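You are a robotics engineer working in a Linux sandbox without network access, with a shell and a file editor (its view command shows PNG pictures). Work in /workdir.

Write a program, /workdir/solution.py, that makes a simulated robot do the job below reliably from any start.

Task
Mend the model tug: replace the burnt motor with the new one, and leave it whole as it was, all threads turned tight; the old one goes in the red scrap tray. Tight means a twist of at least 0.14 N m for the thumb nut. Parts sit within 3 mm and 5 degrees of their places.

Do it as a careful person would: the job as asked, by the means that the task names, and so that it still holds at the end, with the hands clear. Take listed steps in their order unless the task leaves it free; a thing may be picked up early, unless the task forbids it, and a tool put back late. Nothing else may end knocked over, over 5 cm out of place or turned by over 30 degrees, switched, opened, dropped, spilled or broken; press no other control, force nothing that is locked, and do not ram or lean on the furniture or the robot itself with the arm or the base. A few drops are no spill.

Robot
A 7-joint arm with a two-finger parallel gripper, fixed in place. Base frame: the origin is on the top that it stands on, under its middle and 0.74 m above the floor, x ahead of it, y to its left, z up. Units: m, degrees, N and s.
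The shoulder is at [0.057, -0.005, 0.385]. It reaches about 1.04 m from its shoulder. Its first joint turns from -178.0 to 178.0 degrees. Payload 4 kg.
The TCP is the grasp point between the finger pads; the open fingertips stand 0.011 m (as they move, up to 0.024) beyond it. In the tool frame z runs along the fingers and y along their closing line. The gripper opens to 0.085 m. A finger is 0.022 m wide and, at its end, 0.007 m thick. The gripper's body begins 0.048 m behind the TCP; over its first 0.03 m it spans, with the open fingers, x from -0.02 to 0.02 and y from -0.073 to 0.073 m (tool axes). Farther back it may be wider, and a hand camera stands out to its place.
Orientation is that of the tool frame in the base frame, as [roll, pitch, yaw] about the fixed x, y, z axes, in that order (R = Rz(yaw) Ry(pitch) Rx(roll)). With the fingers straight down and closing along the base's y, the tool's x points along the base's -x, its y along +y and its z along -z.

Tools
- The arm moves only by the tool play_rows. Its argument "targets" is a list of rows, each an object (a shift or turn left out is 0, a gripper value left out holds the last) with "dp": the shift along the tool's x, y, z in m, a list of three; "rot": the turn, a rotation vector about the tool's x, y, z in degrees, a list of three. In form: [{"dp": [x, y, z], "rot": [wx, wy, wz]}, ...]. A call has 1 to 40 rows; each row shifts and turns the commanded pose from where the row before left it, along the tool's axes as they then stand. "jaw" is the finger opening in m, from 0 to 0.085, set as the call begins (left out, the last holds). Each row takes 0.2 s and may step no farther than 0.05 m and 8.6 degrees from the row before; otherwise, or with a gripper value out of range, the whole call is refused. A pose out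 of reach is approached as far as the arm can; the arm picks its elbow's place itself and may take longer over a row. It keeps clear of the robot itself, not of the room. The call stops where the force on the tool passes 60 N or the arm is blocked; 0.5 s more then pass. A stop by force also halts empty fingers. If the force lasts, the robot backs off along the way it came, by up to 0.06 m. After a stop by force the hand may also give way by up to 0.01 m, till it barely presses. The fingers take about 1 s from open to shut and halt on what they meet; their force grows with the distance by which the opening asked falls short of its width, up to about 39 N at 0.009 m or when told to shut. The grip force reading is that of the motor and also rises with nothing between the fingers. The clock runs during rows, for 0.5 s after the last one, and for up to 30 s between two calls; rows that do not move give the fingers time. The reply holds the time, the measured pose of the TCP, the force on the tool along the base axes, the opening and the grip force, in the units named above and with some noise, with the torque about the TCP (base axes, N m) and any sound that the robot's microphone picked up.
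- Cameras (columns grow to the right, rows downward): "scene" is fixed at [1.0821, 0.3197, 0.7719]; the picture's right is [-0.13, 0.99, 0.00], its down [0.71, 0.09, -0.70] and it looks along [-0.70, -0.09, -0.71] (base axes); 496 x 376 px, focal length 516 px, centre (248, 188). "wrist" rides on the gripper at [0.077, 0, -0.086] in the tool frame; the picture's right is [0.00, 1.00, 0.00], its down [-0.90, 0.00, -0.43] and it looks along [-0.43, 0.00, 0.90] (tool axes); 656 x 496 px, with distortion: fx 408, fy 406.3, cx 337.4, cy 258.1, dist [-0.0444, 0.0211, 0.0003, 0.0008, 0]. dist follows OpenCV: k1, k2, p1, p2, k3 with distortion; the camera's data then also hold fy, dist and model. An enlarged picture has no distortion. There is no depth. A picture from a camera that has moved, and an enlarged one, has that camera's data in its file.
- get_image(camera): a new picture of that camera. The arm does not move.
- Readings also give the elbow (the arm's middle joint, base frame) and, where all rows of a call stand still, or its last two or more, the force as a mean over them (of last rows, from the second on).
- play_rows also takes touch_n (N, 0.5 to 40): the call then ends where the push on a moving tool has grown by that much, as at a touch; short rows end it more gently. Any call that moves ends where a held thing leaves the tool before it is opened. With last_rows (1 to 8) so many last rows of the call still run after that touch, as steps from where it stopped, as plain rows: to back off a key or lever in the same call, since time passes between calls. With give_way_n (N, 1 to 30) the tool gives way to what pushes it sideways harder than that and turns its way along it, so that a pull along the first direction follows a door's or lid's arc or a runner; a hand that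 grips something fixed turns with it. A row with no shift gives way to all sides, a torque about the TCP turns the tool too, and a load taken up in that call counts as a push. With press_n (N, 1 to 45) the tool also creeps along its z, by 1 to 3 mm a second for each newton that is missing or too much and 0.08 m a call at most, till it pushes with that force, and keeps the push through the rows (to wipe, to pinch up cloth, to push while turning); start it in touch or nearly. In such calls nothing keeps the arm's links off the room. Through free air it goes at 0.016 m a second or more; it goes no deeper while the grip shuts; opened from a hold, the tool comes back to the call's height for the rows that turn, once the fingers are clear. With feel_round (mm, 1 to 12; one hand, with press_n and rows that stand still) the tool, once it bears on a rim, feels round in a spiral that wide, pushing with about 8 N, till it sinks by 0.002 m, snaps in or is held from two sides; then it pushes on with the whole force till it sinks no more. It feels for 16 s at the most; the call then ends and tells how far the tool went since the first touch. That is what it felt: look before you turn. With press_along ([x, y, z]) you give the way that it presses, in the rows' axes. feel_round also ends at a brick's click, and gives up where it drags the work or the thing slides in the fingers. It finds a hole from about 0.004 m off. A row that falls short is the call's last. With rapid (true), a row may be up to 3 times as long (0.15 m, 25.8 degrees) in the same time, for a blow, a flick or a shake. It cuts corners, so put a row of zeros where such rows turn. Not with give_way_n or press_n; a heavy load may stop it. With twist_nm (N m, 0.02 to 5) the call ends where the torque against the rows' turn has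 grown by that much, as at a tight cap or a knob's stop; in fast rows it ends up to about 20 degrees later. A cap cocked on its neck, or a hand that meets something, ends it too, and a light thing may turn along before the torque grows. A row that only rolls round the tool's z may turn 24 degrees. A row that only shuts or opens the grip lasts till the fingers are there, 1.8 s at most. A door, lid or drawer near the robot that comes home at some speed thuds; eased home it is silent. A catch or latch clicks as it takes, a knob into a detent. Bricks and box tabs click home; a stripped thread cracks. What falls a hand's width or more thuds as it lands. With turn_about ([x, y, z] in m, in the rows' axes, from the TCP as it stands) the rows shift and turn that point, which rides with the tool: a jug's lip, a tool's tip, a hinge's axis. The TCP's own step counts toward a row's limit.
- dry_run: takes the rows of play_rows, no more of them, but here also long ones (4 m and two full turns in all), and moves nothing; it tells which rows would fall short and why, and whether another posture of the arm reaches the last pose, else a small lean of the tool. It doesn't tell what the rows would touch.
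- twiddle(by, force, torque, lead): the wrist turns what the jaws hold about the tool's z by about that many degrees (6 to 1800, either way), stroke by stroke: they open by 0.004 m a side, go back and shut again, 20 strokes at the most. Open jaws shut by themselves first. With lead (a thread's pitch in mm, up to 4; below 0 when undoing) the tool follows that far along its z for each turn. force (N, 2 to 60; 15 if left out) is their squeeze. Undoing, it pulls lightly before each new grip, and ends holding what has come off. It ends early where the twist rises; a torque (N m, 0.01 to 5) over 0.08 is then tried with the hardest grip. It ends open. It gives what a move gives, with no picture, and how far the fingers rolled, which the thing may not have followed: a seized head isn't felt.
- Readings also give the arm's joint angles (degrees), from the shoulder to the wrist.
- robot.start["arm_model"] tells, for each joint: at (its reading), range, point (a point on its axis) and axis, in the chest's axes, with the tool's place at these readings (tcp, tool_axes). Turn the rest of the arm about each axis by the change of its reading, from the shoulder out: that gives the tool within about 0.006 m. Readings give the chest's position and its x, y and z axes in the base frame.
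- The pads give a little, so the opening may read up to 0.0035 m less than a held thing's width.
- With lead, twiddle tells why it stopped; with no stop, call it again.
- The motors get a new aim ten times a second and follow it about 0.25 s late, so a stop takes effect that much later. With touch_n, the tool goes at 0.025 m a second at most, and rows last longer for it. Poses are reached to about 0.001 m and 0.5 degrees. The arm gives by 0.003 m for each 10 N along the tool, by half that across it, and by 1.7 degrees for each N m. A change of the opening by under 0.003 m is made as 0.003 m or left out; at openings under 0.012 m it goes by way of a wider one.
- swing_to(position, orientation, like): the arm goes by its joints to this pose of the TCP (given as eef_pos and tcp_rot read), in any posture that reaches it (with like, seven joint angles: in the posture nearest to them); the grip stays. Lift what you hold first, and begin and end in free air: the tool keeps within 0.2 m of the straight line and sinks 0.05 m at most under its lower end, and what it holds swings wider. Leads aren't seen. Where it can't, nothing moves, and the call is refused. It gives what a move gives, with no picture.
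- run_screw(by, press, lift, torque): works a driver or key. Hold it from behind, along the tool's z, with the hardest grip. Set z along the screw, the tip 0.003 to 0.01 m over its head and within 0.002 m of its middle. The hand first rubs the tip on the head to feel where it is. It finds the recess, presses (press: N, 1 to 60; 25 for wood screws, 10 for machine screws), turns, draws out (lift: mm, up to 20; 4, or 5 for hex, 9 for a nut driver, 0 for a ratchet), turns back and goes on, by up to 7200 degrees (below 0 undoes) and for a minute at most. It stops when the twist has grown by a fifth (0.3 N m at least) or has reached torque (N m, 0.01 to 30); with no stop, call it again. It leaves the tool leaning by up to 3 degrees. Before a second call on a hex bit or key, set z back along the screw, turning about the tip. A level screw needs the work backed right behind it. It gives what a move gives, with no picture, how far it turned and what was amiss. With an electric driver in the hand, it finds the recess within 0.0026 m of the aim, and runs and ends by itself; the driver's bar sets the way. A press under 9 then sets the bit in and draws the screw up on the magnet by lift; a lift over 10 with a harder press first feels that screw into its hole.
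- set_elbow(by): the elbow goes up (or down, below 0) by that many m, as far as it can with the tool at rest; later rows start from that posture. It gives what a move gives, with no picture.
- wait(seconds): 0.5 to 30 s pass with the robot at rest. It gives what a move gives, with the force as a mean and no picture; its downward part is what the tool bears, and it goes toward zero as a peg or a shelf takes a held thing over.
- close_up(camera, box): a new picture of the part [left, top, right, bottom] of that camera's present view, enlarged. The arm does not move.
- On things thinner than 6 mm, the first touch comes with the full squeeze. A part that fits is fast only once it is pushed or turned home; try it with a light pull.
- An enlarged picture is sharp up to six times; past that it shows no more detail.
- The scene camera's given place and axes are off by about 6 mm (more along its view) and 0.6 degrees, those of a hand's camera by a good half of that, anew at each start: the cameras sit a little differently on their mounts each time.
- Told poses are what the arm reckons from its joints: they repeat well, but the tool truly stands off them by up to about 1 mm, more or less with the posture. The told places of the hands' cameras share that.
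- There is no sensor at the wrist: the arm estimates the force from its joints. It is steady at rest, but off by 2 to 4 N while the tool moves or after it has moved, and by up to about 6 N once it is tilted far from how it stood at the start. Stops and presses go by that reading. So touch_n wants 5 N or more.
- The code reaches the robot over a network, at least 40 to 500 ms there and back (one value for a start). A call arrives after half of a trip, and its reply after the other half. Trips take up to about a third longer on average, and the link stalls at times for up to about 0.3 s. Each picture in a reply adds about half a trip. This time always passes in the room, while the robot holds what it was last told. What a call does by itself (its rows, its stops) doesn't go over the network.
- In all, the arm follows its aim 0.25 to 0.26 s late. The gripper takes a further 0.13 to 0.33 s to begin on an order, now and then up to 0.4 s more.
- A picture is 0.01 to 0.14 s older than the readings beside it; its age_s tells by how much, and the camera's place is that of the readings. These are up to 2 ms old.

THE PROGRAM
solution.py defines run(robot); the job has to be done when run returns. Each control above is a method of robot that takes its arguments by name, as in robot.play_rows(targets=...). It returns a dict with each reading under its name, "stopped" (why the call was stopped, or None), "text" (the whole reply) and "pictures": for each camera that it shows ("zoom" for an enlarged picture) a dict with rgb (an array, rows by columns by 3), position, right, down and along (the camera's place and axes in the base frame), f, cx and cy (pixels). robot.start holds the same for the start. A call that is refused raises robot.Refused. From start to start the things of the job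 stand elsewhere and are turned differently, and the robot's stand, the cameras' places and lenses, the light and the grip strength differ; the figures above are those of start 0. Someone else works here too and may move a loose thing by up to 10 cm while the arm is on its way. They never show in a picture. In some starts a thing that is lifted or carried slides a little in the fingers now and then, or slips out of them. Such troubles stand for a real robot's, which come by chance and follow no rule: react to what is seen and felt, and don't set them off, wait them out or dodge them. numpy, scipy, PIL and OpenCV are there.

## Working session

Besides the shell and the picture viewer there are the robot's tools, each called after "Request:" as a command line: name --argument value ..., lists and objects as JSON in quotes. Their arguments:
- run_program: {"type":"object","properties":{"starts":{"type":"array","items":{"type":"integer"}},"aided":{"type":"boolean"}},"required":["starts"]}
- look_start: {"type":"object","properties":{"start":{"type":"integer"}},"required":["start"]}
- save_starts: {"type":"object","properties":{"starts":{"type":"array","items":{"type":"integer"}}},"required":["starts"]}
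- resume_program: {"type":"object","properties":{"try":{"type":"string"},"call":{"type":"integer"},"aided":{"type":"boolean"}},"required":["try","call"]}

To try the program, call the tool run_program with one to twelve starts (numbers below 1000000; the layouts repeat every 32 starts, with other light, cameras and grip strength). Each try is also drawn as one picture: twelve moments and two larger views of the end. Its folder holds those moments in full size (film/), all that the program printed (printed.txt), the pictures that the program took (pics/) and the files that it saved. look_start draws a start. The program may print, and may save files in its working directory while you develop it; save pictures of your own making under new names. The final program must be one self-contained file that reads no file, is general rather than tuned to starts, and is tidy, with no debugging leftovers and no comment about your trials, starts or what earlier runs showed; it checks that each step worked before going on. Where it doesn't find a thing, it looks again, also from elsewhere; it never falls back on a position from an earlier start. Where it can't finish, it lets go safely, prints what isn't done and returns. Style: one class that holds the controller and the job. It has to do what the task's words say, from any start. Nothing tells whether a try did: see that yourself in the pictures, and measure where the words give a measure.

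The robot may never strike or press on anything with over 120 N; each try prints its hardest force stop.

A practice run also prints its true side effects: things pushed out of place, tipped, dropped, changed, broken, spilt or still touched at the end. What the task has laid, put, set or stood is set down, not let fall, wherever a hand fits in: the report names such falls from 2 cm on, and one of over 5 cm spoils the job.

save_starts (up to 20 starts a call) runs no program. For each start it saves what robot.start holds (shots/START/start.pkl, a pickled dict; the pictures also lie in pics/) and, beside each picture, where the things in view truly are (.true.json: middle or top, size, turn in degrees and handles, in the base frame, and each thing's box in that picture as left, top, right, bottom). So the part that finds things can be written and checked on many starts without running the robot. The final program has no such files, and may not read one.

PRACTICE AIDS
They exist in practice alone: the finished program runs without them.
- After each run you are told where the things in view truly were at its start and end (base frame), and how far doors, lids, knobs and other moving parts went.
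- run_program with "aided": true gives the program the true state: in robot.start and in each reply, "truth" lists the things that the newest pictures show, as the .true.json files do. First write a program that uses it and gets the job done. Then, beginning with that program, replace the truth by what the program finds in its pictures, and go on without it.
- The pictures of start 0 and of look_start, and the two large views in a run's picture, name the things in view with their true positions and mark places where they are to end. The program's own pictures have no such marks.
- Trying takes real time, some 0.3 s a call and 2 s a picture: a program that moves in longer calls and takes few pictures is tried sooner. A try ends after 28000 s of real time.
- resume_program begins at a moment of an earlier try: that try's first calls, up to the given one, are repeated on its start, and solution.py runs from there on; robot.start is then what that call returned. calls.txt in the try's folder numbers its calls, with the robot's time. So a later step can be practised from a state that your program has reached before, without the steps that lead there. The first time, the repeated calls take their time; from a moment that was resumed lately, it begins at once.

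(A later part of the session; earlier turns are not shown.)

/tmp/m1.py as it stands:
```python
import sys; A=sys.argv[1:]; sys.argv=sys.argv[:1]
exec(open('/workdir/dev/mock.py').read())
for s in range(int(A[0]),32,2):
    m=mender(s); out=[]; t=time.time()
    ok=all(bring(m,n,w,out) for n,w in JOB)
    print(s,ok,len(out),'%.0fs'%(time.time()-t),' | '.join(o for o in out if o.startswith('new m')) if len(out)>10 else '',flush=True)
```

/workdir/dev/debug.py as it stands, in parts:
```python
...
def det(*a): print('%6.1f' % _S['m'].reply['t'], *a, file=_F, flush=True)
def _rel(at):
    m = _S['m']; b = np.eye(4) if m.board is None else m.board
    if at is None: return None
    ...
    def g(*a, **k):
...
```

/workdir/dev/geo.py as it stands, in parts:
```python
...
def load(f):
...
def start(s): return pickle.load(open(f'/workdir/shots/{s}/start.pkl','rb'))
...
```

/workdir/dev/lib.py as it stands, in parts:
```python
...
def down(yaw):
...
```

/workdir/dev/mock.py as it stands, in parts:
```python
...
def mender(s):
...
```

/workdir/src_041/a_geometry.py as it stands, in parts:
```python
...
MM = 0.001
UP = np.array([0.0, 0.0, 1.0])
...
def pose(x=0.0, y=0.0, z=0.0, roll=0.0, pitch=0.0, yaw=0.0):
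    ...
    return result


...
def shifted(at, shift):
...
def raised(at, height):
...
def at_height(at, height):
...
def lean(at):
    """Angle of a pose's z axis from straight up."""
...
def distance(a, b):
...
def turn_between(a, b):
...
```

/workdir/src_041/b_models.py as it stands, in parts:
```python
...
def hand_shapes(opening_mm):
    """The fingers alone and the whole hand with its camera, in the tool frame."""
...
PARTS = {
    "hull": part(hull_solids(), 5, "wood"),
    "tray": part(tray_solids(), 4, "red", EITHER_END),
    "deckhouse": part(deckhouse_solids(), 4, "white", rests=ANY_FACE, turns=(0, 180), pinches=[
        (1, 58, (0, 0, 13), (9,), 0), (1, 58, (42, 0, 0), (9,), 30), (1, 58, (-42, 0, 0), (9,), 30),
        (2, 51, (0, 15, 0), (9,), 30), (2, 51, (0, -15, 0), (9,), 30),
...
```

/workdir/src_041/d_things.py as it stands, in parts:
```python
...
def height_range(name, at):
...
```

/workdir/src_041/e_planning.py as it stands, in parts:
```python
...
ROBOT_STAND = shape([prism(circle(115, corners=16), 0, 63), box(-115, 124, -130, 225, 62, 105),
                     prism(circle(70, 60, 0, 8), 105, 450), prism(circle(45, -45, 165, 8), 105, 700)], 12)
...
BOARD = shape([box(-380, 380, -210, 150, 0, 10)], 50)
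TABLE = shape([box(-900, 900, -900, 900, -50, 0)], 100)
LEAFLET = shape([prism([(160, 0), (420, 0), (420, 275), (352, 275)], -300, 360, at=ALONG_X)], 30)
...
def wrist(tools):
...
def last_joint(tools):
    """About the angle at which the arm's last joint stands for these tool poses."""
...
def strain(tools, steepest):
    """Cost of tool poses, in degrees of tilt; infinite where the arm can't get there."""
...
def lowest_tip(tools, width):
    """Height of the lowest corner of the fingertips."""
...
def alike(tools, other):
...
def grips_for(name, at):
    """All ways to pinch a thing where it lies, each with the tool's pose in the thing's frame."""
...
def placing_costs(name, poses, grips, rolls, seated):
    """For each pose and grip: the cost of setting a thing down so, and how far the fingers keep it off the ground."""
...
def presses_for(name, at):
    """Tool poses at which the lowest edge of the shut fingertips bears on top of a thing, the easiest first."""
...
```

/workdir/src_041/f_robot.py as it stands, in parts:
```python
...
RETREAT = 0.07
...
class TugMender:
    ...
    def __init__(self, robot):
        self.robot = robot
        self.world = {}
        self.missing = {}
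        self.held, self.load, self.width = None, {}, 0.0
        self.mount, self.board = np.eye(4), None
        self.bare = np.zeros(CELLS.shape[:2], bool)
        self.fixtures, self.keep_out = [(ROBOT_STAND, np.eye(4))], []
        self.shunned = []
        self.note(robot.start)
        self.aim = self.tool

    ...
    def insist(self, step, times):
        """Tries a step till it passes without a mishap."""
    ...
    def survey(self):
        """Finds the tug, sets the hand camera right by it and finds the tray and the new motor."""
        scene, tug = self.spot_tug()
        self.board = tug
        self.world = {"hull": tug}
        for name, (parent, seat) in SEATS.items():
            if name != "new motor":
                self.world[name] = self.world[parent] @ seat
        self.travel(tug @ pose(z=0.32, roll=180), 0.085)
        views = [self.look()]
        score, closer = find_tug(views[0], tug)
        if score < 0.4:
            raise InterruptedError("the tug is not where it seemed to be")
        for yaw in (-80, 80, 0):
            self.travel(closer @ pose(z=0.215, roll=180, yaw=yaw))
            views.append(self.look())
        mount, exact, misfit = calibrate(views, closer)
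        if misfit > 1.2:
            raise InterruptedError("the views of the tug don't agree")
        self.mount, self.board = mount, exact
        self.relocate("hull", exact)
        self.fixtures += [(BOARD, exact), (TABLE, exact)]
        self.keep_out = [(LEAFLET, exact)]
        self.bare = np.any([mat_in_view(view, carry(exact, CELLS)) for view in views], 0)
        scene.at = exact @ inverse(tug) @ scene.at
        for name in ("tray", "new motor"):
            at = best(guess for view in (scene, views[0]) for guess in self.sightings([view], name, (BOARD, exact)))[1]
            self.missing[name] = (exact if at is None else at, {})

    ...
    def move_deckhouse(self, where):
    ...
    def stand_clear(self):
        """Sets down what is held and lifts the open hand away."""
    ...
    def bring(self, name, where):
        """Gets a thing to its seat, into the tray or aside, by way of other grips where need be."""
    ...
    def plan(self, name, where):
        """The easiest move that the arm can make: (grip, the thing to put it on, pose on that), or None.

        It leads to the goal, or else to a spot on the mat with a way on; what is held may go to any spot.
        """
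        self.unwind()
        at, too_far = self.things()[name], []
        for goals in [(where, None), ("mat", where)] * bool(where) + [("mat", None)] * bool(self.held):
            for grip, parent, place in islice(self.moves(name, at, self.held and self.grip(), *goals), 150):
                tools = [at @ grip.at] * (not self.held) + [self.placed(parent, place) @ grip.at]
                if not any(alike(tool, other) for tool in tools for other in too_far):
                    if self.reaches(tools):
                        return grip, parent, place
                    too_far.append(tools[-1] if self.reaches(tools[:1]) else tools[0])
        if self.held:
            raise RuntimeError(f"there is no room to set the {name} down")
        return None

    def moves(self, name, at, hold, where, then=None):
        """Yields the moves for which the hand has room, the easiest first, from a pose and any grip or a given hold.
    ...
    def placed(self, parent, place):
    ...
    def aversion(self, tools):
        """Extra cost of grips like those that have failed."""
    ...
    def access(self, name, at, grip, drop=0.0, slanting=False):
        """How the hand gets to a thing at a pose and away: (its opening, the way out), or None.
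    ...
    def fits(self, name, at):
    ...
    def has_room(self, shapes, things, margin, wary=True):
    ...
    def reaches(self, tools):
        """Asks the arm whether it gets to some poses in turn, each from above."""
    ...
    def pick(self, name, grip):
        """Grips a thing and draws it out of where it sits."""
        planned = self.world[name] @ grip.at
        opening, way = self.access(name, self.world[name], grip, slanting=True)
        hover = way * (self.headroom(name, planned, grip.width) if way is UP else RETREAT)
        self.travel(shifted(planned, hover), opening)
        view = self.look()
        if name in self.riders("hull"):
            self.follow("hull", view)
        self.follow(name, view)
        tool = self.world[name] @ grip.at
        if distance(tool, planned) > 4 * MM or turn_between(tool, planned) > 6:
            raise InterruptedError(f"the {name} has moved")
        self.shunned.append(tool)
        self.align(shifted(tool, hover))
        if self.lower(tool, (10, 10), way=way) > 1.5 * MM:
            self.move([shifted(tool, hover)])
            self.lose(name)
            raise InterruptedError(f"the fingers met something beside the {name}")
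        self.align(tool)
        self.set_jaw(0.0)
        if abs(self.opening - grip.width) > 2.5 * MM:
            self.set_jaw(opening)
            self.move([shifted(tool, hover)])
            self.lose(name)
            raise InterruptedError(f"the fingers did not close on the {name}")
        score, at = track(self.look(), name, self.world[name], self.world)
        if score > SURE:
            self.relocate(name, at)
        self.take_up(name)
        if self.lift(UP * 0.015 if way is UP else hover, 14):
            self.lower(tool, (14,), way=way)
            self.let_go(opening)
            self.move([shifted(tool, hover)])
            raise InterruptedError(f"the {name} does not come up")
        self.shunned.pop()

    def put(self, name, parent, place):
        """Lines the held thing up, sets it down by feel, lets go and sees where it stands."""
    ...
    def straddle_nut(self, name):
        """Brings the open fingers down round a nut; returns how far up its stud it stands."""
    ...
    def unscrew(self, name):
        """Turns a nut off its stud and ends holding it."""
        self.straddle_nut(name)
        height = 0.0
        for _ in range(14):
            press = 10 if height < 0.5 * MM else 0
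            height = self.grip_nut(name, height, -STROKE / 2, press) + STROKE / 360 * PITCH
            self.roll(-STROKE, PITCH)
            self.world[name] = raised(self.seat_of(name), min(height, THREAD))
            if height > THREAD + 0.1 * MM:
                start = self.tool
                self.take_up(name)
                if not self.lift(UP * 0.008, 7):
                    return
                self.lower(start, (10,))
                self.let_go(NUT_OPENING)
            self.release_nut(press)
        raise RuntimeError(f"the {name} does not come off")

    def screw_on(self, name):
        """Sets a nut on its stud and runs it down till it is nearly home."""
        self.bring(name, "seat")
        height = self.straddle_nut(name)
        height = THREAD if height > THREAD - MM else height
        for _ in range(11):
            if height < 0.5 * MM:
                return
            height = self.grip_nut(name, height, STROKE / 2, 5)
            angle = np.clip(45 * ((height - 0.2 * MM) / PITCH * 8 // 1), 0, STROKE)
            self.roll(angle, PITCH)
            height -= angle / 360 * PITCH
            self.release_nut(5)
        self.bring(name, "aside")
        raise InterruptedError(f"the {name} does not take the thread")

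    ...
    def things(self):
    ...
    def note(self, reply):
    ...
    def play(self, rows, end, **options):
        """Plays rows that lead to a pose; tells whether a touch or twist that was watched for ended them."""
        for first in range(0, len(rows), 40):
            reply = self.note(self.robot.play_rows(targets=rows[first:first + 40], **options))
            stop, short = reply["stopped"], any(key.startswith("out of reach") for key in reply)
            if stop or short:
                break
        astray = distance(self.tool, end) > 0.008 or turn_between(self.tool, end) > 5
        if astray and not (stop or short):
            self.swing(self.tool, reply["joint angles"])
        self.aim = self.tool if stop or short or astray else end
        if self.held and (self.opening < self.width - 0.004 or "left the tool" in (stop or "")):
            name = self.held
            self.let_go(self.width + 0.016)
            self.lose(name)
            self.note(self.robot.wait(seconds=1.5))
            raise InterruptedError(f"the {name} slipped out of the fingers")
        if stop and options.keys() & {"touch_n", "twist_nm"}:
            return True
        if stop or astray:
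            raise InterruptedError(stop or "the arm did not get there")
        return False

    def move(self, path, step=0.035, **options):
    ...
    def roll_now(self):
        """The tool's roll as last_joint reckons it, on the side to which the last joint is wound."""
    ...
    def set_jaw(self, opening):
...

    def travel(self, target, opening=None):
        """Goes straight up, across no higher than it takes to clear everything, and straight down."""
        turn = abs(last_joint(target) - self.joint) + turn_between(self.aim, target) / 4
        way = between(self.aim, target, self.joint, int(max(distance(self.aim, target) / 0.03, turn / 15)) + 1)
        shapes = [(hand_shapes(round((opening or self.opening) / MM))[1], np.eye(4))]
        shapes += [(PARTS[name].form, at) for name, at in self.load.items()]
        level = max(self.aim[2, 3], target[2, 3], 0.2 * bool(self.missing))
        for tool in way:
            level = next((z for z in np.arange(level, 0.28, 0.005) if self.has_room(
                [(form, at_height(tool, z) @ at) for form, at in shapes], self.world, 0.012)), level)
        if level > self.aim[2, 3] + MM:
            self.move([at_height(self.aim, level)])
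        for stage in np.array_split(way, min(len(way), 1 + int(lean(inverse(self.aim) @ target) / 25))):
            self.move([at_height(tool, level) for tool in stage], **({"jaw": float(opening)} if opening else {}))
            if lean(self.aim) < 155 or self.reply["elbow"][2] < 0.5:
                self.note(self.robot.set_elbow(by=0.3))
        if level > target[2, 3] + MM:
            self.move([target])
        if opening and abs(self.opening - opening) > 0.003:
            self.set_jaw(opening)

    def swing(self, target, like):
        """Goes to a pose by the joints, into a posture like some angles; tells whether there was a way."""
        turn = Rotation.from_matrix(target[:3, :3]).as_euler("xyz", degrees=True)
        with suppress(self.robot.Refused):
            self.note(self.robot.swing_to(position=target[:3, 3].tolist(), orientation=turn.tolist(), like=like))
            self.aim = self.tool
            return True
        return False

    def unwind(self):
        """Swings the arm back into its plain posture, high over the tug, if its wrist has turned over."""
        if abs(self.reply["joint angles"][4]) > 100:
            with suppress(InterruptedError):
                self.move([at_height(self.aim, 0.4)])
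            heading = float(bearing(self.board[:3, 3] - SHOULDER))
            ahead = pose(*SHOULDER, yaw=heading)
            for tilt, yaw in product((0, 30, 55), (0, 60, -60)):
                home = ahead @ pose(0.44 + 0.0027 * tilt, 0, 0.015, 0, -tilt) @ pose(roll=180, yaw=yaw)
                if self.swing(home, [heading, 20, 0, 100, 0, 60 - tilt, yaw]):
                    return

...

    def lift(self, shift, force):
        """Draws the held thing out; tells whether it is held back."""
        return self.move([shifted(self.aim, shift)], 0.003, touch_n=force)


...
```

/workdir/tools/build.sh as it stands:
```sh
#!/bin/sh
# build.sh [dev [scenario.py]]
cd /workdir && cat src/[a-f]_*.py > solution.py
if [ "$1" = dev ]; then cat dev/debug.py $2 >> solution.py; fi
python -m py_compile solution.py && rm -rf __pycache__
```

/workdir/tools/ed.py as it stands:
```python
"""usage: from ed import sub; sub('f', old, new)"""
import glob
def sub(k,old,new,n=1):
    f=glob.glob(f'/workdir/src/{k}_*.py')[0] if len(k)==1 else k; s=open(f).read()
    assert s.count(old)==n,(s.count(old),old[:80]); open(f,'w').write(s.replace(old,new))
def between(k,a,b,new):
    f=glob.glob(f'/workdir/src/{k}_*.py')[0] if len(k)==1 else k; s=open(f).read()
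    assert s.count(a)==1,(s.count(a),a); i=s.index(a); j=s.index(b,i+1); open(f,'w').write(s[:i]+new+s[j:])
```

```bash
cd /workdir
python - <<'E'
import pickle,glob,numpy as np
for n in [291, 297, 306, 307, 308, 312, 315, 316, 317, 323, 329, 338, 339, 340, 344, 347, 348, 349, 372, 404]:
    s=pickle.load(open(f'/workdir/shots/{n}/start.pkl','rb'))
    print(n,n%32,s['joint angles'],s['eef_pos'])
E
diff -rq src src_041
```

```text
291 3 [93.9, 22.2, -4.2, 81.7, 1.7, 76.1, 81.7] [0.0042, 0.4601, 0.39]
297 9 [95.7, 29.6, -30.1, 83.1, 15.2, 71.4, 52.5] [-0.1405, 0.4377, 0.3438]
306 18 [74.6, 22.9, -7.4, 92.6, 3.2, 64.7, 97.2] [0.1375, 0.4388, 0.329]
307 19 [152.3, 25.9, 42.5, 79.1, -17.3, 81.7, 69.7] [-0.2163, 0.3827, 0.4045]
308 20 [57.7, 30.1, 3.6, 79.6, -1.9, 70.4, 126.1] [0.3462, 0.4188, 0.3334]
312 24 [94.1, 28.6, -5.6, 82.0, 2.9, 69.6, 80.0] [-0.0063, 0.4893, 0.3355]
315 27 [45.7, 28.9, -0.8, 80.2, 0.4, 70.9, 133.4] [0.4053, 0.3619, 0.341]
316 28 [50.6, 18.9, -5.0, 95.1, 1.7, 66.1, 123.9] [0.3051, 0.3438, 0.3465]
317 29 [77.4, 24.6, -6.9, 94.5, 3.3, 61.0, 94.6] [0.1197, 0.4444, 0.306]
323 3 [70.5, 18.4, -4.9, 95.8, 1.7, 65.9, 104.2] [0.1732, 0.4027, 0.3467]
329 9 [80.8, 19.8, -1.9, 83.8, 0.7, 76.4, 97.3] [0.1201, 0.4438, 0.3976]
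338 18 [81.8, 22.1, -6.0, 87.9, 2.4, 70.2, 91.7] [0.09, 0.4507, 0.3586]
339 19 [66.0, 16.6, -5.5, 100.1, 1.7, 63.4, 107.9] [0.1938, 0.3767, 0.3382]
340 20 [95.9, 27.5, -19.2, 85.9, 9.4, 68.1, 63.3] [-0.0908, 0.4505, 0.3334]
344 24 [92.2, 31.5, -49.2, 86.4, 24.4, 73.3, 35.8] [-0.1897, 0.3874, 0.3491]
347 27 [97.4, 27.4, -16.1, 86.6, 7.9, 67.1, 65.3] [-0.0869, 0.4517, 0.3282]
348 28 [22.3, 23.0, -20.7, 83.0, 8.2, 75.4, 136.4] [0.4285, 0.2712, 0.3855]
349 29 [44.7, 17.8, -7.1, 100.3, 2.4, 62.1, 127.4] [0.3179, 0.3106, 0.329]
372 20 [86.8, 21.2, -4.0, 83.2, 1.5, 75.6, 89.1] [0.0622, 0.4557, 0.3899]
404 20 [66.5, 17.4, -2.9, 89.0, 0.9, 73.5, 110.5] [0.2142, 0.3982, 0.3877]
```

View /workdir/runs/041_start276/film.png

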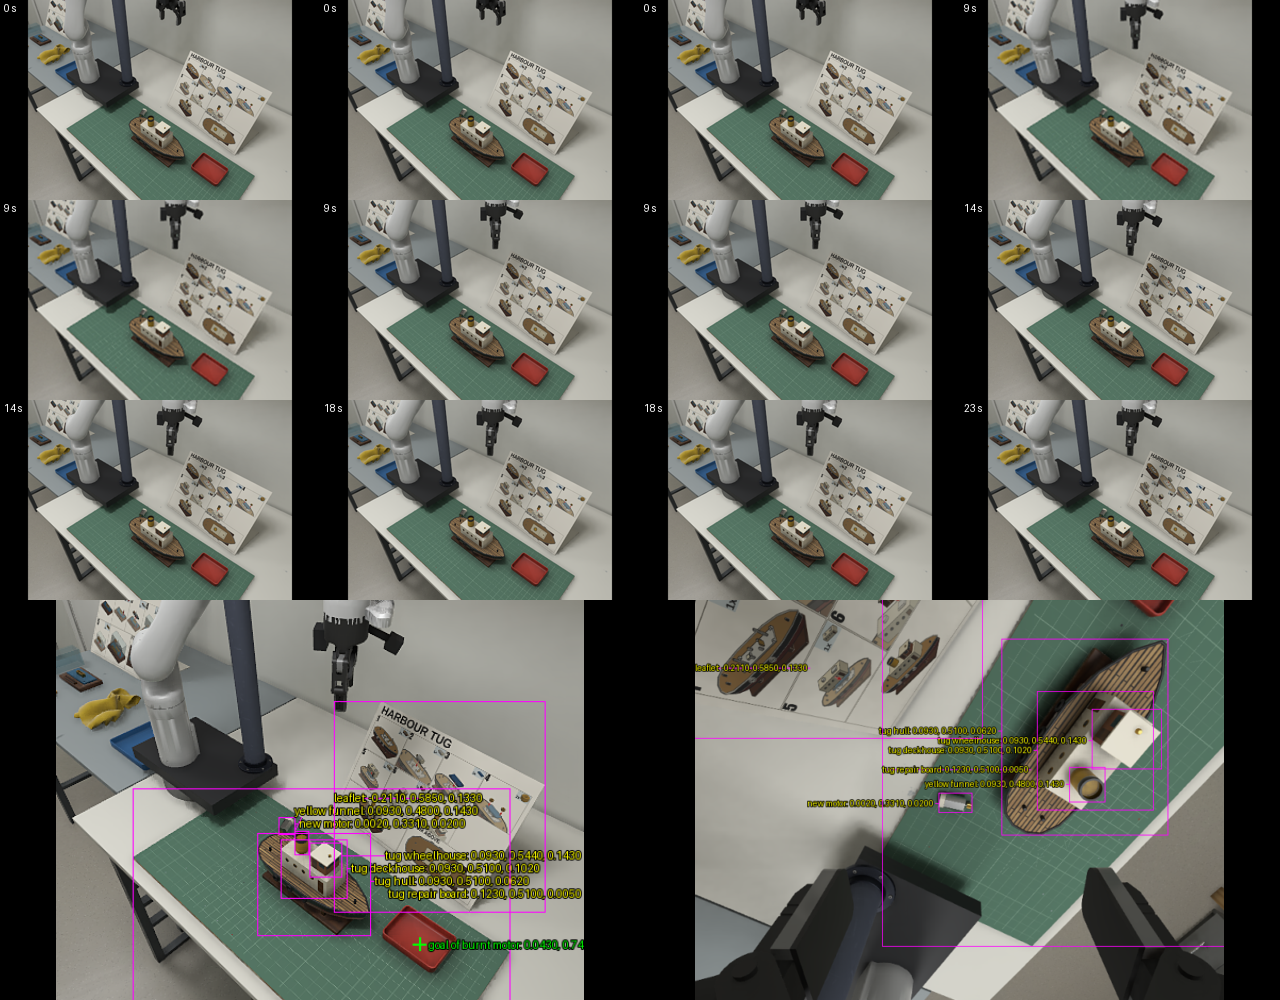

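```bash
cd /workdir && PYTHONPATH=tools python - <<'E'
from ed import *
sub('f','''        self.shunned = []
''','''        self.shunned, self.cramped = [], False
''')
sub('f','''        self.travel(tug @ pose(z=0.32, roll=180), 0.085)
''','''        self.unwind()
        self.travel(tug @ pose(z=0.32, roll=180), 0.085)
''')
sub('f','''        self.aim = self.tool if stop or short or astray else end
''','''        self.aim = self.tool if stop or short or astray else end
        self.cramped |= astray and not stop
''')
sub('f','''        """Swings the arm back into its plain posture, high over the tug, if its wrist has turned over."""
        if abs(self.reply["joint angles"][4]) > 100:
            with suppress(InterruptedError):
                self.move([at_height(self.aim, 0.4)])
''','''        """Swings the arm into its plain posture, high over the tug, if it is cramped or its wrist has turned over."""
        if self.cramped or abs(self.reply["joint angles"][4]) > 100:
            with suppress(InterruptedError):
                self.move([at_height(self.aim, 0.4)])
            self.cramped = False
''')
sub('f','''        self.set_jaw(0.0)
        self.travel(raised(tool, RETREAT))
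''','''        self.travel(raised(tool, RETREAT), 0.0)
''')
between('f','    def travel(self, target, opening=None):','    def swing(','''    def travel(self, target, opening=None):
        """Goes straight up, across no higher than it takes to clear everything, and straight down.

        The fingers are set to the opening only once they are clear.
        """
        jaw = {} if opening is None else {"jaw": float(opening)}
        turn = abs(last_joint(target) - self.joint) + turn_between(self.aim, target) / 4
        way = between(self.aim, target, self.joint, int(max(distance(self.aim, target) / 0.03, turn / 15)) + 1)
        shapes = [(hand_shapes(round(width / MM))[1], np.eye(4)) for width in (self.opening, *jaw.values())]
        shapes += [(PARTS[name].form, at) for name, at in self.load.items()]
        level = max(self.aim[2, 3], target[2, 3], 0.2 * bool(self.missing))
        for tool in way:
            level = next((z for z in np.arange(level, 0.28, 0.005) if self.has_room(
                [(form, at_height(tool, z) @ at) for form, at in shapes], self.world, 0.012)), level)
        if level > self.aim[2, 3] + MM:
            self.move([at_height(self.aim, level)])
        for stage in np.array_split(way, min(len(way), 1 + int(lean(inverse(self.aim) @ target) / 25))):
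            self.move([at_height(tool, level) for tool in stage], **jaw)
            if lean(self.aim) < 155 or self.reply["elbow"][2] < 0.5:
                self.note(self.robot.set_elbow(by=0.3))
        if jaw and abs(self.opening - opening) > 0.003:
            self.set_jaw(opening)
        if level > target[2, 3] + MM:
            self.move([target])

''')
sub('f','''        self.travel(shifted(planned, hover), opening)
''','''        self.shunned.append(planned)
        self.travel(shifted(planned, hover), opening)
''')
sub('f','''        self.shunned.append(tool)
''','')
sub('f','''        if self.lift(UP * 0.015 if way is UP else hover, 14):''','''        if self.lift(UP * 0.015 if way is UP else hover, 3 * MM, 14):''')
sub('f','''                if not self.lift(UP * 0.008, 7):''','''                if not self.lift(UP * 0.008, 0.5 * MM, 7):''')
sub('f','''    def lift(self, shift, force):
        """Draws the held thing out; tells whether it is held back."""
        return self.move([shifted(self.aim, shift)], 0.003, touch_n=force)''','''    def lift(self, shift, step, force):
        """Draws the held thing out; tells whether it is held back."""
        return self.move([shifted(self.aim, shift)], step, touch_n=force)''')
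sub('f','''        self.straddle_nut(name)
        height = 0.0
        for _ in range(14):''','''        height = self.straddle_nut(name)
        height = height if height > MM else 0.0
        for _ in range(14):''')
E
cat > /tmp/p268.py <<'E'
import sys; sys.argv=sys.argv[:1]
exec(open('/workdir/dev/mock.py').read())
L=pickle.load(open('/workdir/runs/041_start268/log.pkl','rb')); l=L[39]
m=mender(12); m.world=dict(l['things']); m.board=l['board']; m.fixtures=[(ROBOT_STAND,np.eye(4)),(BOARD,m.board),(TABLE,m.board)]; m.keep_out=[(LEAFLET,m.board)]
def R(at):
    d=inverse(m.board)@at; return '(%.0f %.0f %.0f|%.0f %.0f %.0f)'%(*d[:3,3]*1000,*Rotation.from_matrix(d[:3,:3]).as_euler('xyz',degrees=True))
for n,a in m.world.items(): print(n,R(a))
name='aft nut'; at=m.world[name]
for goals in [('aside',None),('mat','aside')]:
    t=time.time(); seen=[]; k=0
    for grip,parent,place in islice(m.moves(name,at,None,*goals),150):
        k+=1; tool=at@grip.at
        if not any(alike(tool,o) for o in seen): seen.append(tool); print(goals,k,R(tool),'reach %.3f'%np.linalg.norm(wrist(tool)),'j7 %.0f'%last_joint(tool),'c%.0f w%.0f'%(grip.cost,grip.width*1000),R(m.placed(parent,place)))
    print(goals,k,time.time()-t)
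G=grips_for(name,at); print(len(G)); T=np.array([at@g.at for g in G]); S=strain(T,66)
ok=[(round(180-lean(t)),g.width,round(float(np.linalg.norm(wrist(t))),2)) for g,t,s in zip(G,T,S) if np.isfinite(s) and m.access(name,at,g,slanting=True)]
print(len(ok),sorted(set(ok))[:60])
E
python /tmp/p268.py 2>&1 | grep -v Gimbal
```

```text
hull (-0 4 0|0 0 2)
clamp (-0 4 99|0 0 2)
burnt motor (-0 4 85|0 0 2)
tray (235 50 0|-0 -0 180)
new motor (-232 -53 20|0 -0 -11)
deckhouse (1 -141 36|-0 -0 -15)
wheelhouse (33 -149 79|-0 0 -15)
funnel (-28 -133 81|-0 -0 -15)
fore nut (83 8 79|-0 -0 -148)
aft nut (-150 -130 21|-90 -60 60)
('aside', None) 1 (-166 -127 41|-159 -43 -45) reach 0.256 j7 36 c23 w21 (-150 -130 17|0 0 -15)
('aside', None) 61 (-166 -127 41|159 43 135) reach 0.256 j7 -144 c23 w21 (-220 -170 17|0 0 105)
('aside', None) 150 3.700307846069336
('mat', 'aside') 1 (-166 -127 41|-159 -43 -45) reach 0.256 j7 36 c23 w21 (-150 -130 17|0 0 -15)
('mat', 'aside') 61 (-166 -127 41|159 43 135) reach 0.256 j7 -144 c23 w21 (-220 -170 17|0 0 105)
('mat', 'aside') 150 16.118720054626465
2854
1142 [(0, 0.014, 0.41), (0, 0.021, 0.4), (0, 0.021, 0.41), (8, 0.014, 0.4), (8, 0.014, 0.42), (8, 0.021, 0.35), (8, 0.021, 0.36), (8, 0.021, 0.37), (8, 0.021, 0.44), (8, 0.021, 0.45), (15, 0.021, 0.39), (15, 0.021, 0.4), (15, 0.021, 0.43), (15, 0.021, 0.44), (16, 0.014, 0.4), (16, 0.014, 0.43), (16, 0.014, 0.44), (16, 0.021, 0.31), (16, 0.021, 0.32), (16, 0.021, 0.49), (16, 0.021, 0.5), (17, 0.021, 0.35), (17, 0.021, 0.36), (17, 0.021, 0.39), (17, 0.021, 0.44), (17, 0.021, 0.45), (17, 0.021, 0.47), (17, 0.021, 0.48), (22, 0.021, 0.3), (22, 0.021, 0.31), (22, 0.021, 0.35), (22, 0.021, 0.36), (22, 0.021, 0.48), (22, 0.021, 0.49), (22, 0.021, 0.51), (22, 0.021, 0.52), (24, 0.014, 0.4), (24, 0.014, 0.45),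 (24, 0.014, 0.46), (24, 0.021, 0.27), (24, 0.021, 0.28), (24, 0.021, 0.29), (24, 0.021, 0.53), (24, 0.021, 0.54), (28, 0.021, 0.27), (28, 0.021, 0.31), (28, 0.021, 0.32), (28, 0.021, 0.55), (28, 0.021, 0.56), (32, 0.014, 0.41), (32, 0.014, 0.48), (32, 0.021, 0.58), (32, 0.021, 0.59), (35, 0.021, 0.29), (35, 0.021, 0.6), (39, 0.014, 0.5), (39, 0.014, 0.51), (39, 0.021, 0.61), (39, 0.021, 0.62), (41, 0.021, 0.27)]
```

```bash
cd /workdir && PYTHONPATH=tools python - <<'E'
from ed import *
between('f','    def plan(self, name, where):','    def grip(self):','''    def plan(self, name, where):
        """The easiest move that the arm can make: (grip, the thing to put it on, pose on that), or None.

        It leads to the goal, or else to a spot on the mat with a way on; what is held may go to any spot.
        """
        self.unwind()
        for goals in [(where, None), ("mat", where)] * bool(where) + [("mat", None)] * bool(self.held):
            move = self.easiest_move(name, self.things()[name], self.held and self.grip(), *goals, ask_arm=True)
            if move:
                return move
        if self.held:
            raise RuntimeError(f"there is no room to set the {name} down")
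        return None

    def easiest_move(self, name, at, hold, where, then=None, ask_arm=False):
        """The easiest move for which the hand has room, from a pose and any grip or a given hold, or None.

        If a later goal is named, the thing has to get on to that from its place, or at least be set more upright.
        """
        places = self.places(name, at, where)
        grips = [hold] if hold else grips_for(name, at) if places else []
        if not (places and grips):
            return None
        poses = np.array([self.placed(parent, place) for _, parent, place in places])
        starts = np.array([at @ grip.at for grip in grips])
        ends = poses[:, None] @ np.array([inverse(grip.twin) @ grip.at for grip in grips])
        rolls = self.roll_now() if hold else last_joint(starts)
        costs, drops = placing_costs(name, poses, grips, ends, rolls, where == "seat")
        costs += np.add.outer([cost for cost, *_ in places], [grip.cost for grip in grips])
        costs += 0 if hold else strain(starts, 66) + self.aversion(starts)
        can_pick = cache(lambda index: hold or self.access(name, at, grips[index], slanting=True))
        can_stay = cache(lambda goal: where == "seat" or self.fits(name, poses[goal]))
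        leads_on = cache(lambda goal: not then or any(self.easiest_move(name, poses[goal], None, later)
                                                      for later in (then, "more upright")))
        left, dead_ends, refusals = np.isfinite(costs), np.zeros(len(poses), bool), 0
        pairs = (divmod(flat, len(grips)) for flat in np.argsort(costs, None)[:left.sum()])
        for goal, index in islice(((goal, index) for goal, index in pairs
                                   if left[goal, index] and can_pick(index) and can_stay(goal)), 2000):
            grip, (_, parent, place) = grips[index], places[goal]
            if refusals > 25 or not self.access(name, poses[goal] @ inverse(grip.twin), grip, drops[goal, index]):
                continue
            if not leads_on(goal):
                dead_ends[goal], same_face = True, poses[:, 2, :3] @ poses[goal, 2, :3] > 0.9
                left[dead_ends | same_face & (dead_ends[same_face].sum() >= 40)] = False
            elif not ask_arm or self.reaches([starts[index]] * (not hold) + [ends[goal, index]]):
                return grip, parent, place @ inverse(grip.twin)
            else:
                end_too_far = hold or self.reaches([starts[index]])
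                left &= ~(alike(ends, ends[goal, index]) if end_too_far else alike(starts, starts[index]))
                refusals += 1
        return None

''')
between('e','def placing_costs(','def presses_for(','''def placing_costs(name, poses, grips, tools, rolls, seated):
    """For each pose and grip: the cost of setting a thing down so, and how far the fingers keep it off the ground."""
    floors = np.array([[height_range(name, at)[0]] for at in poses])
    drops = np.maximum(floors + 1.2 * MM - lowest_tip(tools, np.array([grip.width for grip in grips])), 0)
    costs = 4000 * drops + strain(tools, 30 if seated else 66) + 0.1 * abs(last_joint(tools) - rolls)
    return np.where(drops < (0.002 if seated else 0.006), costs, np.inf), drops


''')
between('e','def strain(tools, steepest):','def lowest_tip(','''def strain(tools, steepest):
    """Cost of tool poses, in degrees of tilt; infinite where the arm can't get there or lift the hand from there."""
    tilt = np.degrees(np.arccos(np.clip(-tools[..., 2, 2], -1, 1)))
    place, roll = wrist(tools), abs(last_joint(tools))
    far, near = (np.linalg.norm(np.maximum(place, (-1, -1, low)), axis=-1) for low in (-1, 0))
    cost = (tilt + 2 * np.maximum(tilt - 46, 0) + 0.1 * roll + np.maximum(roll - 150, 0)
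            + 500 * (np.maximum(0.28 - near, 0) + np.maximum(far - 0.69, 0)))
    return np.where((tilt <= steepest) & (near > 0.25) & (far < 0.72), cost, np.inf)


''')
E
grep -n "\.moves(" -r dev/*.py | head; sed -i 's/^for goals in \[.*/for goals in []:/' /tmp/p268.py; cat >> /tmp/p268.py <<'E'
out=[]; print(bring(m,name,'aside',out),out)
E
python /tmp/p268.py 2>&1 | grep -v Gimbal | tail -1
(python /tmp/m1.py 0 > /tmp/m0.txt 2>&1 &  python /tmp/m1.py 1 > /tmp/m1.txt 2>&1; wait); cat /tmp/m0.txt /tmp/m1.txt | cut -c1-100 | grep -v "True 10"; cat /tmp/m0.txt /tmp/m1.txt | wc -l
```

```text
True ['aft n>(-300 -160 17|0) w21 c23 t35/58 j-148/-128']
10 True 11 4s new m>(-80 110 20|0) w51 c20 t0/0 j74/89 3s | new m>hull w24 c0 t0/0 j-1/12
7 True 11 6s new m>(-40 110 20|0) w51 c20 t0/0 j72/75 5s | new m>hull w24 c0 t0/0 j-14/0
17 True 11 4s new m>(-50 110 20|0) w51 c20 t0/0 j-70/89 3s | new m>hull w24 c0 t0/0 j-1/12
27 True 11 3s new m>(-10 110 20|0) w51 c20 t0/0 j114/-93 2s | new m>hull w24 c0 t0/0 j-3/9
29 True 11 3s new m>(-40 110 20|0) w51 c20 t0/0 j80/-93 2s | new m>hull w24 c0 t0/0 j-3/9
32
```

```bash
cd /workdir
cat dev/sc_drop.py dev/sc_toss.py; (python dev/t_drops.py "fore nut" 1 60 4 > /tmp/d0.txt 2>&1 & (python dev/t_drops.py "clamp" 1 30 3; python dev/t_drops.py "new motor" 1 30 3) > /tmp/d1.txt 2>&1; wait); grep -v Gimbal /tmp/d0.txt /tmp/d1.txt | cut -c1-260
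```

```text
def scenario(m):
    """opens the jaws in mid-carry on a few legs, to test the recovery"""
    rng=np.random.default_rng(int(abs(sum(m.robot.start['joint angles']))*10)+int(m.robot.start['pictures']['scene']['rgb'].sum()%1000)+SEED)
    todo=[LEGS[i] for i in rng.permutation(len(LEGS))[:COUNT]]; print('drops',todo)
    state={}; put=m.put; move=m.move
    def put2(name,parent,place):
        seated=parent==SEATS[name][0] and distance(place,SEATS[name][1])<0.01
        leg=(name,'in' if seated else 'out')
        if leg in todo: todo.remove(leg); state['armed']=rng.uniform(0.05,0.95)
        return put(name,parent,place)
    def move2(path,step=0.035,**o):
        if 'armed' in state and m.held and len(path)>1:
            k=int(state.pop('armed')*len(path))
            if k: move(path[:k],step)
            det('DROP',m.held,_rel(m.things()[m.held])); w=m.width
            move(path[k:k+2],step,jaw=min(0.085,w+0.012)); m.robot.wait(seconds=0.5); m.set_jaw(0.0)
        return move(path,step,**o)
    m.put,m.move=put2,move2
    m.run()
SEED=0; COUNT=3
LEGS=[('fore nut','out'),('aft nut','out'),('clamp','out'),('burnt motor','out'),('new motor','in'),('clamp','in'),('fore nut','in'),('aft nut','in'),('deckhouse','out'),('deckhouse','in')]
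def scenario(m):
    """lets parts fall at random over the hull, several times, and recovers them"""
    rng=np.random.default_rng(int(abs(sum(m.robot.start['joint angles']))*10)+int(m.robot.start['pictures']['scene']['rgb'].sum()%1000)+SEED)
    def toss(name,x,y,z):
        mv=m.plan(name,'aside'); m.pick(name,mv[0])
        goal=turned(m.things()[name],rng.uniform(-25,25)); goal[:3,3]=carry(m.board,np.array([x,y,z]))
        m.travel(goal@inverse(m.load[name])); det('DROP',name,_rel(m.things()[name]))
        m.let_go(m.width+0.012); m.lose(name); m.robot.wait(seconds=1.5); m.find_missing()
        print(name,_rel(m.world[name]),end=' '); t=m.reply['t']
        m.bring(name,'aside'); print('ok %.0fs'%(m.reply['t']-t))
    u=rng.uniform; side=lambda:rng.choice([-1,1])
    m.insist(m.survey,4); m.move_deckhouse('aside'); m.bring('fore nut','aside')
    try:
        for k in range(3): toss('fore nut',u(-.1,.1),side()*u(0.01,.06),.135)
    except RuntimeError as e: print('FAIL',e); m.missing.clear()
    if m.held: return m.stand_clear()
    m.bring('aft nut','aside'); m.bring('clamp','aside')
    try:
        for k in range(2): toss('clamp',u(-.1,.1),side()*u(.045,.09),.135)
    except RuntimeError as e: print('FAIL',e)
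    m.stand_clear()
SEED=0
/tmp/d0.txt:25 (-120 45 20|48) yaw -24 STUCK 10s
/tmp/d0.txt:11 (-42 -54 20|48) yaw -31 STUCK 8s
/tmp/d0.txt:14 (-101 44 17|180) yaw -157 STUCK 12s
/tmp/d0.txt:13 (-72 -50 21|90) yaw -180 STUCK 8s
/tmp/d0.txt:30 (-76 -59 21|90) yaw -69 STUCK 9s
/tmp/d0.txt:2 (-80 21 79|180) yaw -166 STUCK 5s
/tmp/d0.txt:fore nut 54 of 60 time [ 2.58  9.4  14.68]
/tmp/d1.txt:27 (134 -61 14|180) yaw 122 drag>(195 -96 14|180) t0 1s | clamp>(-160 -110 60|90) w44 c14 t39/51 j61/93 | clamp>(-170 -130 14|0) w44 c5 t45/45 j-29/-77 | clamp>hull w44 c0 t0/0 j-43/9
/tmp/d1.txt:24 (-81 79 14|180) yaw -52 drag>(-141 114 14|180) t0 1s | clamp>(-190 -60 60|90) w44 c13 t32/58 j-162/-67 | clamp>(-200 -80 14|0) w44 c5 t45/45 j-144/-15 | clamp>hull w44 c0 t0/0 j-25/4
/tmp/d1.txt:5 (142 -71 14|180) yaw 90 clamp>(180 -110 14|180) w44 c25 t0/0 j11/-1 | clamp>(160 -110 60|90) w44 c14 t39/51 j-2/-68 | clamp>(170 -110 14|0) w44 c5 t45/45 j69/95 | clamp>hull w44 c0 t0/0 j74/5
/tmp/d1.txt:29 (-119 -87 14|180) yaw 55 drag>(-188 -99 14|180) t0 1s | clamp>(-190 -100 60|90) w44 c14 t39/51 j-4/-104 | clamp>(-200 -110 14|0) w44 c5 t45/45 j-37/-97 | clamp>hull w44 c0 t0/0 j-58/9
/tmp/d1.txt:14 (-161 92 14|180) yaw 44 clamp>(-190 -90 14|180) w44 c0 t0/0 j-45/-11 | clamp>(-190 -90 60|90) w44 c14 t45/45 j-6/-100 | clamp>(-190 -100 14|0) w44 c5 t45/45 j147/3 | clamp>hull w44 c0 t0/0 j6/12
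/tmp/d1.txt:14 (-121 56 14|180) yaw 9 STUCK 2s
/tmp/d1.txt:29 (-143 -17 14|0) yaw -63 STUCK 2s
/tmp/d1.txt:10 (140 6 14|180) yaw 19 drag>(170 -58 14|180) t0 3s | clamp>(190 -100 14|180) w44 c0 t0/0 j-57/2 | clamp>(150 -100 60|90) w44 c14 t39/51 j3/71 | clamp>(70 110 14|0) w44 c5 t45/45 j-67/-27 | clamp>hull w44 c25 t0/0 j-17/13
/tmp/d1.txt:13 (163 -50 14|180) yaw 82 clamp>(-190 -100 14|180) w44 c4 t8/8 j5/5 | clamp>(-190 -100 60|90) w44 c38 t32/58 j4/104 | clamp>(-190 -100 14|0) w44 c5 t45/45 j-150/-6 | clamp>hull w44 c0 t0/0 j-9/12
/tmp/d1.txt:13 (-153 -88 14|180) yaw 68 clamp>(-190 -100 14|180) w44 c25 t0/0 j10/6 | clamp>(-190 -100 60|90) w44 c38 t32/58 j4/104 | clamp>(-190 -100 14|0) w44 c5 t45/45 j-150/-6 | clamp>hull w44 c0 t0/0 j-9/12
/tmp/d1.txt:29 (-115 -59 14|180) yaw 52 drag>(-175 -94 14|180) t0 1s | clamp>(-180 -90 60|90) w44 c39 t39/51 j-6/101 | clamp>(-190 -90 14|0) w44 c5 t45/45 j-144/-10 | clamp>hull w44 c0 t0/0 j-17/9
/tmp/d1.txt:clamp 28 of 30 time [1.24 2.32 4.93]
/tmp/d1.txt:18 (88 -63 22|90) yaw 60 drag>(149 -98 22|90) t0 2s | new m>(160 -100 22|90) w20 c30 t0/0 j-18/-4 7s | new m>(100 120 20|0) w51 c31 t45/45 j-74/-35 | new m>hull w24 c0 t0/0 j67/4
/tmp/d1.txt:14 (58 -68 30|90) yaw 149 drag>(128 -74 30|90) t0 4s | new m>(90 110 30|90) w24 c5 t0/0 j76/-1 | new m>(80 110 20|180) w24 c35 t45/45 j-2/152 | new m>hull w24 c0 t0/0 j-16/12
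/tmp/d1.txt:new motor 30 of 30 time [ 2.32 10.77 21.77]
```

```bash
cd /workdir && diff -q src/f_robot.py src_041/f_robot.py; grep -c easiest_move src/f_robot.py; python tools/show.py 2 1 041_start257:46,47,51,52 2>&1 | tail -2
```

```text
Files src/f_robot.py and src_041/f_robot.py differ
3
```

View /workdir/view/a.png

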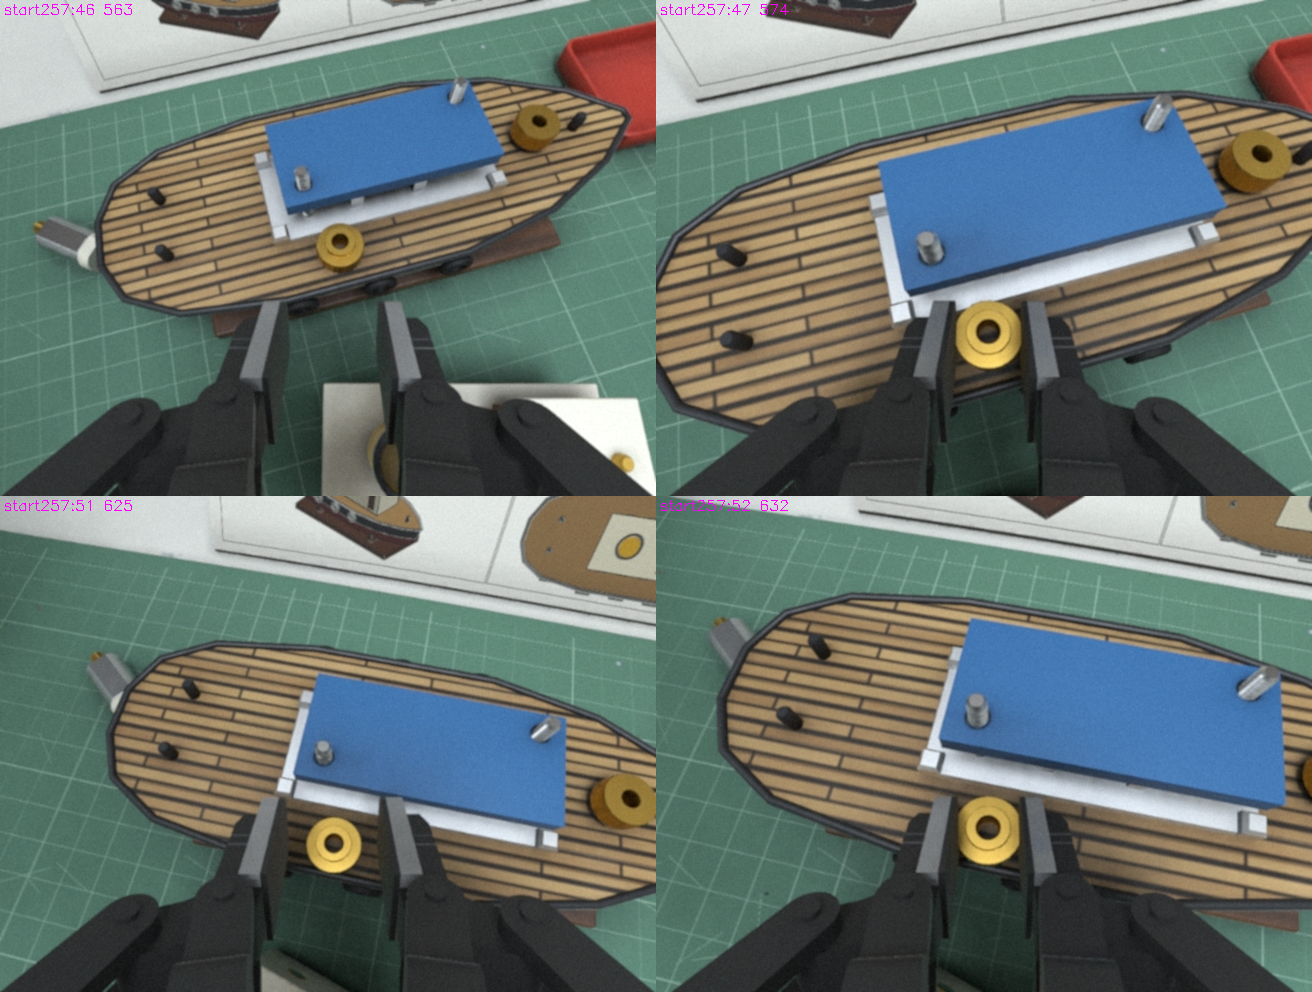

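```bash
cd /workdir && for f in runs/0{27,28,30,34,38,39,40,41}_start*/detail.txt; do grep "pick .* nut grip" $f | grep -v " c0 " | sed "s|^|${f:5:13} |" | cut -c1-150; done; echo; grep -h "left the tool" -A2 runs/028_start*/detail.txt | cut -c1-200
```

```text
027_start1/de  277.5 pick fore nut grip w21 c11 -> None  
027_start1/de  301.6 pick fore nut grip w21 c7 -> None  
027_start1/de  319.6 pick fore nut grip w21 c7 -> None  
027_start1/de  335.0 pick fore nut grip w21 c7 -> None  
027_start1/de  353.7 pick fore nut grip w21 c7 -> None  
027_start1/de  372.9 pick fore nut grip w21 c7 -> None  
027_start1/de  390.4 pick fore nut grip w21 c7 -> None  
027_start1/de  409.1 pick fore nut grip w21 c7 -> None  
027_start1/de  429.4 pick fore nut grip w21 c7 -> None  
027_start1/de  444.9 pick fore nut grip w21 c7 -> None  
027_start1/de  465.1 pick fore nut grip w21 c7 -> None  
027_start1/de  485.3 pick fore nut grip w21 c7 -> None  
027_start1/de  505.1 pick fore nut grip w21 c7 -> None  
027_start2/de  871.9 pick fore nut grip w21 c9 !! InterruptedError('the fingers did not close on the fore nut')
027_start2/de  917.3 pick fore nut grip w14 c60 -> None  
027_start3/de  290.7 pick fore nut grip w21 c11 -> None  
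027_start3/de  314.2 pick fore nut grip w21 c7 -> None  
027_start3/de  333.9 pick fore nut grip w21 c7 -> None  
027_start3/de  354.7 pick fore nut grip w21 c7 -> None  
027_start3/de  373.5 pick fore nut grip w21 c7 -> None  
027_start3/de  394.0 pick fore nut grip w21 c7 -> None  
027_start3/de  413.4 pick fore nut grip w21 c7 -> None  
027_start3/de  434.2 pick fore nut grip w21 c7 -> None  
027_start3/de  455.2 pick fore nut grip w21 c7 -> None  
027_start3/de  475.7 pick fore nut grip w21 c7 -> None  
027_start3/de  491.3 pick fore nut grip w21 c7 -> None  
027_start3/de  513.3 pick fore nut grip w21 c7 -> None  
027_start4/de  453.9 pick aft nut grip w21 c7 -> None  
027_start4/de  489.3 pick aft nut grip w21 c11 -> None  
028_start1/de  359.8 pick fore nut grip w21 c5 -> None  
028_start4/de  372.9 pick fore nut grip w21 c11 -> None  
028_start4/de  459.0 pick fore nut grip w21 c5 -> None  
028_start5/de  314.3 pick fore nut grip w21 c18 -> None  
028_start5/de  357.3 pick fore nut grip w21 c14 -> None  
028_start5/de  425.2 pick fore nut grip w21 c20 !! InterruptedError('the arm did not get there')
028_start5/de  427.0 pick fore nut grip w21 c20 !! InterruptedError('the arm did not get there')
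028_start5/de  434.3 pick fore nut grip w21 c20 !! InterruptedError('the arm did not get there')
028_start5/de  437.6 pick fore nut grip w21 c20 !! InterruptedError('the arm did not get there')
028_start5/de  444.9 pick fore nut grip w21 c20 !! InterruptedError('the arm did not get there')
028_start5/de  535.1 pick fore nut grip w21 c23 -> None  
030_start131/  396.8 pick aft nut grip w21 c10 -> None  
030_start155/  626.9 pick fore nut grip w21 c5 -> None  
030_start155/  653.2 pick fore nut grip w21 c11 !! InterruptedError('the fingers met something beside the fore nut')
030_start155/  697.3 pick fore nut grip w21 c11 !! InterruptedError('the fingers met something beside the fore nut')
030_start155/  738.8 pick fore nut grip w21 c11 !! InterruptedError('the fingers met something beside the fore nut')
030_start155/  779.3 pick fore nut grip w21 c11 !! InterruptedError('the fingers met something beside the fore nut')
030_start155/  819.6 pick fore nut grip w21 c11 !! InterruptedError('the fingers met something beside the fore nut')
030_start155/  860.8 pick fore nut grip w21 c11 !! InterruptedError('the fingers met something beside the fore nut')
030_start155/  901.1 pick fore nut grip w21 c11 !! InterruptedError('the fingers met something beside the fore nut')
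030_start155/  942.5 pick fore nut grip w21 c11 !! InterruptedError('the fingers met something beside the fore nut')
030_start155/  983.0 pick fore nut grip w21 c11 !! InterruptedError('the fingers met something beside the fore nut')
030_start155/ 1023.8 pick fore nut grip w21 c11 !! InterruptedError('the fingers met something beside the fore nut')
030_start155/ 1065.2 pick fore nut grip w21 c11 !! InterruptedError('the fingers met something beside the fore nut')
030_start155/ 1105.2 pick fore nut grip w21 c11 !! InterruptedError('the fingers met something beside the fore nut')
041_start257/  579.9 pick aft nut grip w21 c24 !! InterruptedError('the aft nut slipped out of the fingers')
041_start257/  634.0 pick aft nut grip w21 c23 -> None  
041_start268/  469.2 pick aft nut grip w21 c26 -> None  
041_start287/  680.1 pick fore nut grip w21 c9 !! InterruptedError('the fore nut has moved')

 466.0 STOP stopped in row 25: the held thing left the tool; the commanded pose is now the measured one
 466.0 lower (148.8 117.0 44.0|180.0 0.0 0.1) [8 8] 0.004 -> -0.004617 [-0.5, -0.7, 0.2] 
 470.4 drag fore nut -> None  
```

```bash
cd /workdir && cat > dev/sc_slips.py <<'E'
def scenario(m):
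    """two rounds of the small parts, with the jaws opened at a random moment of about half of the carries"""
    rng=np.random.default_rng(int(abs(sum(m.robot.start['joint angles']))*10)+SEED)
    state={}; put=m.put; move=m.move
    def put2(name,parent,place):
        if state.pop('due',False): state['armed']=rng.uniform(-0.8,1.1)
        return put(name,parent,place)
    def drop(path,step):
        det('DROP',m.held,_rel(m.things()[m.held])); state['dropped']=True
        m.held_=m.held; move(path or [m.aim],step,jaw=min(0.085,m.width+0.012)); m.robot.wait(seconds=0.5); m.set_jaw(0.0)
    def move2(path,step=0.035,**o):
        if 'armed' in state and m.held:
            if state['armed']<-0.4: del state['armed']; drop([],step)
            elif len(path)>1:
                k=int(max(0,state.pop('armed'))*len(path))
                if k: move(path[:k],step)
                drop(path[k:k+1],step)
        return move(path,step,**o)
    m.put,m.move=put2,move2
    global print; real=print; print=lambda *a,**k: real(*a,**k) if 'file' in k else det('SAID',*a)
    try:
        m.insist(m.survey,4); m.insist(lambda:m.move_deckhouse('aside'),4)
        back=[('new motor','seat'),('clamp','seat'),('fore nut','seat'),('aft nut','seat')]; out=[('fore nut','aside'),('aft nut','aside'),('clamp','aside')]
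        for name,where in out+[('burnt motor','tray')]+back+out+[('new motor','aside')]+back:
            state.clear(); state['due']=rng.random()<CHANCE; t=m.reply['t']
            try: m.insist(lambda:m.bring(name,where),4)
            except RuntimeError as e: real('FAIL',name,where,e,'dropped' in state); break
            if 'dropped' in state: real('%s>%s %.0fs;'%(name[:5],where,m.reply['t']-t),end=' ')
        m.stand_clear()
    finally: print=real
SEED=0; CHANCE=0.5
E
tools/build.sh dev dev/sc_slips.py; rm -rf src_045; cp -r src src_045
```

```text
(no output)
```

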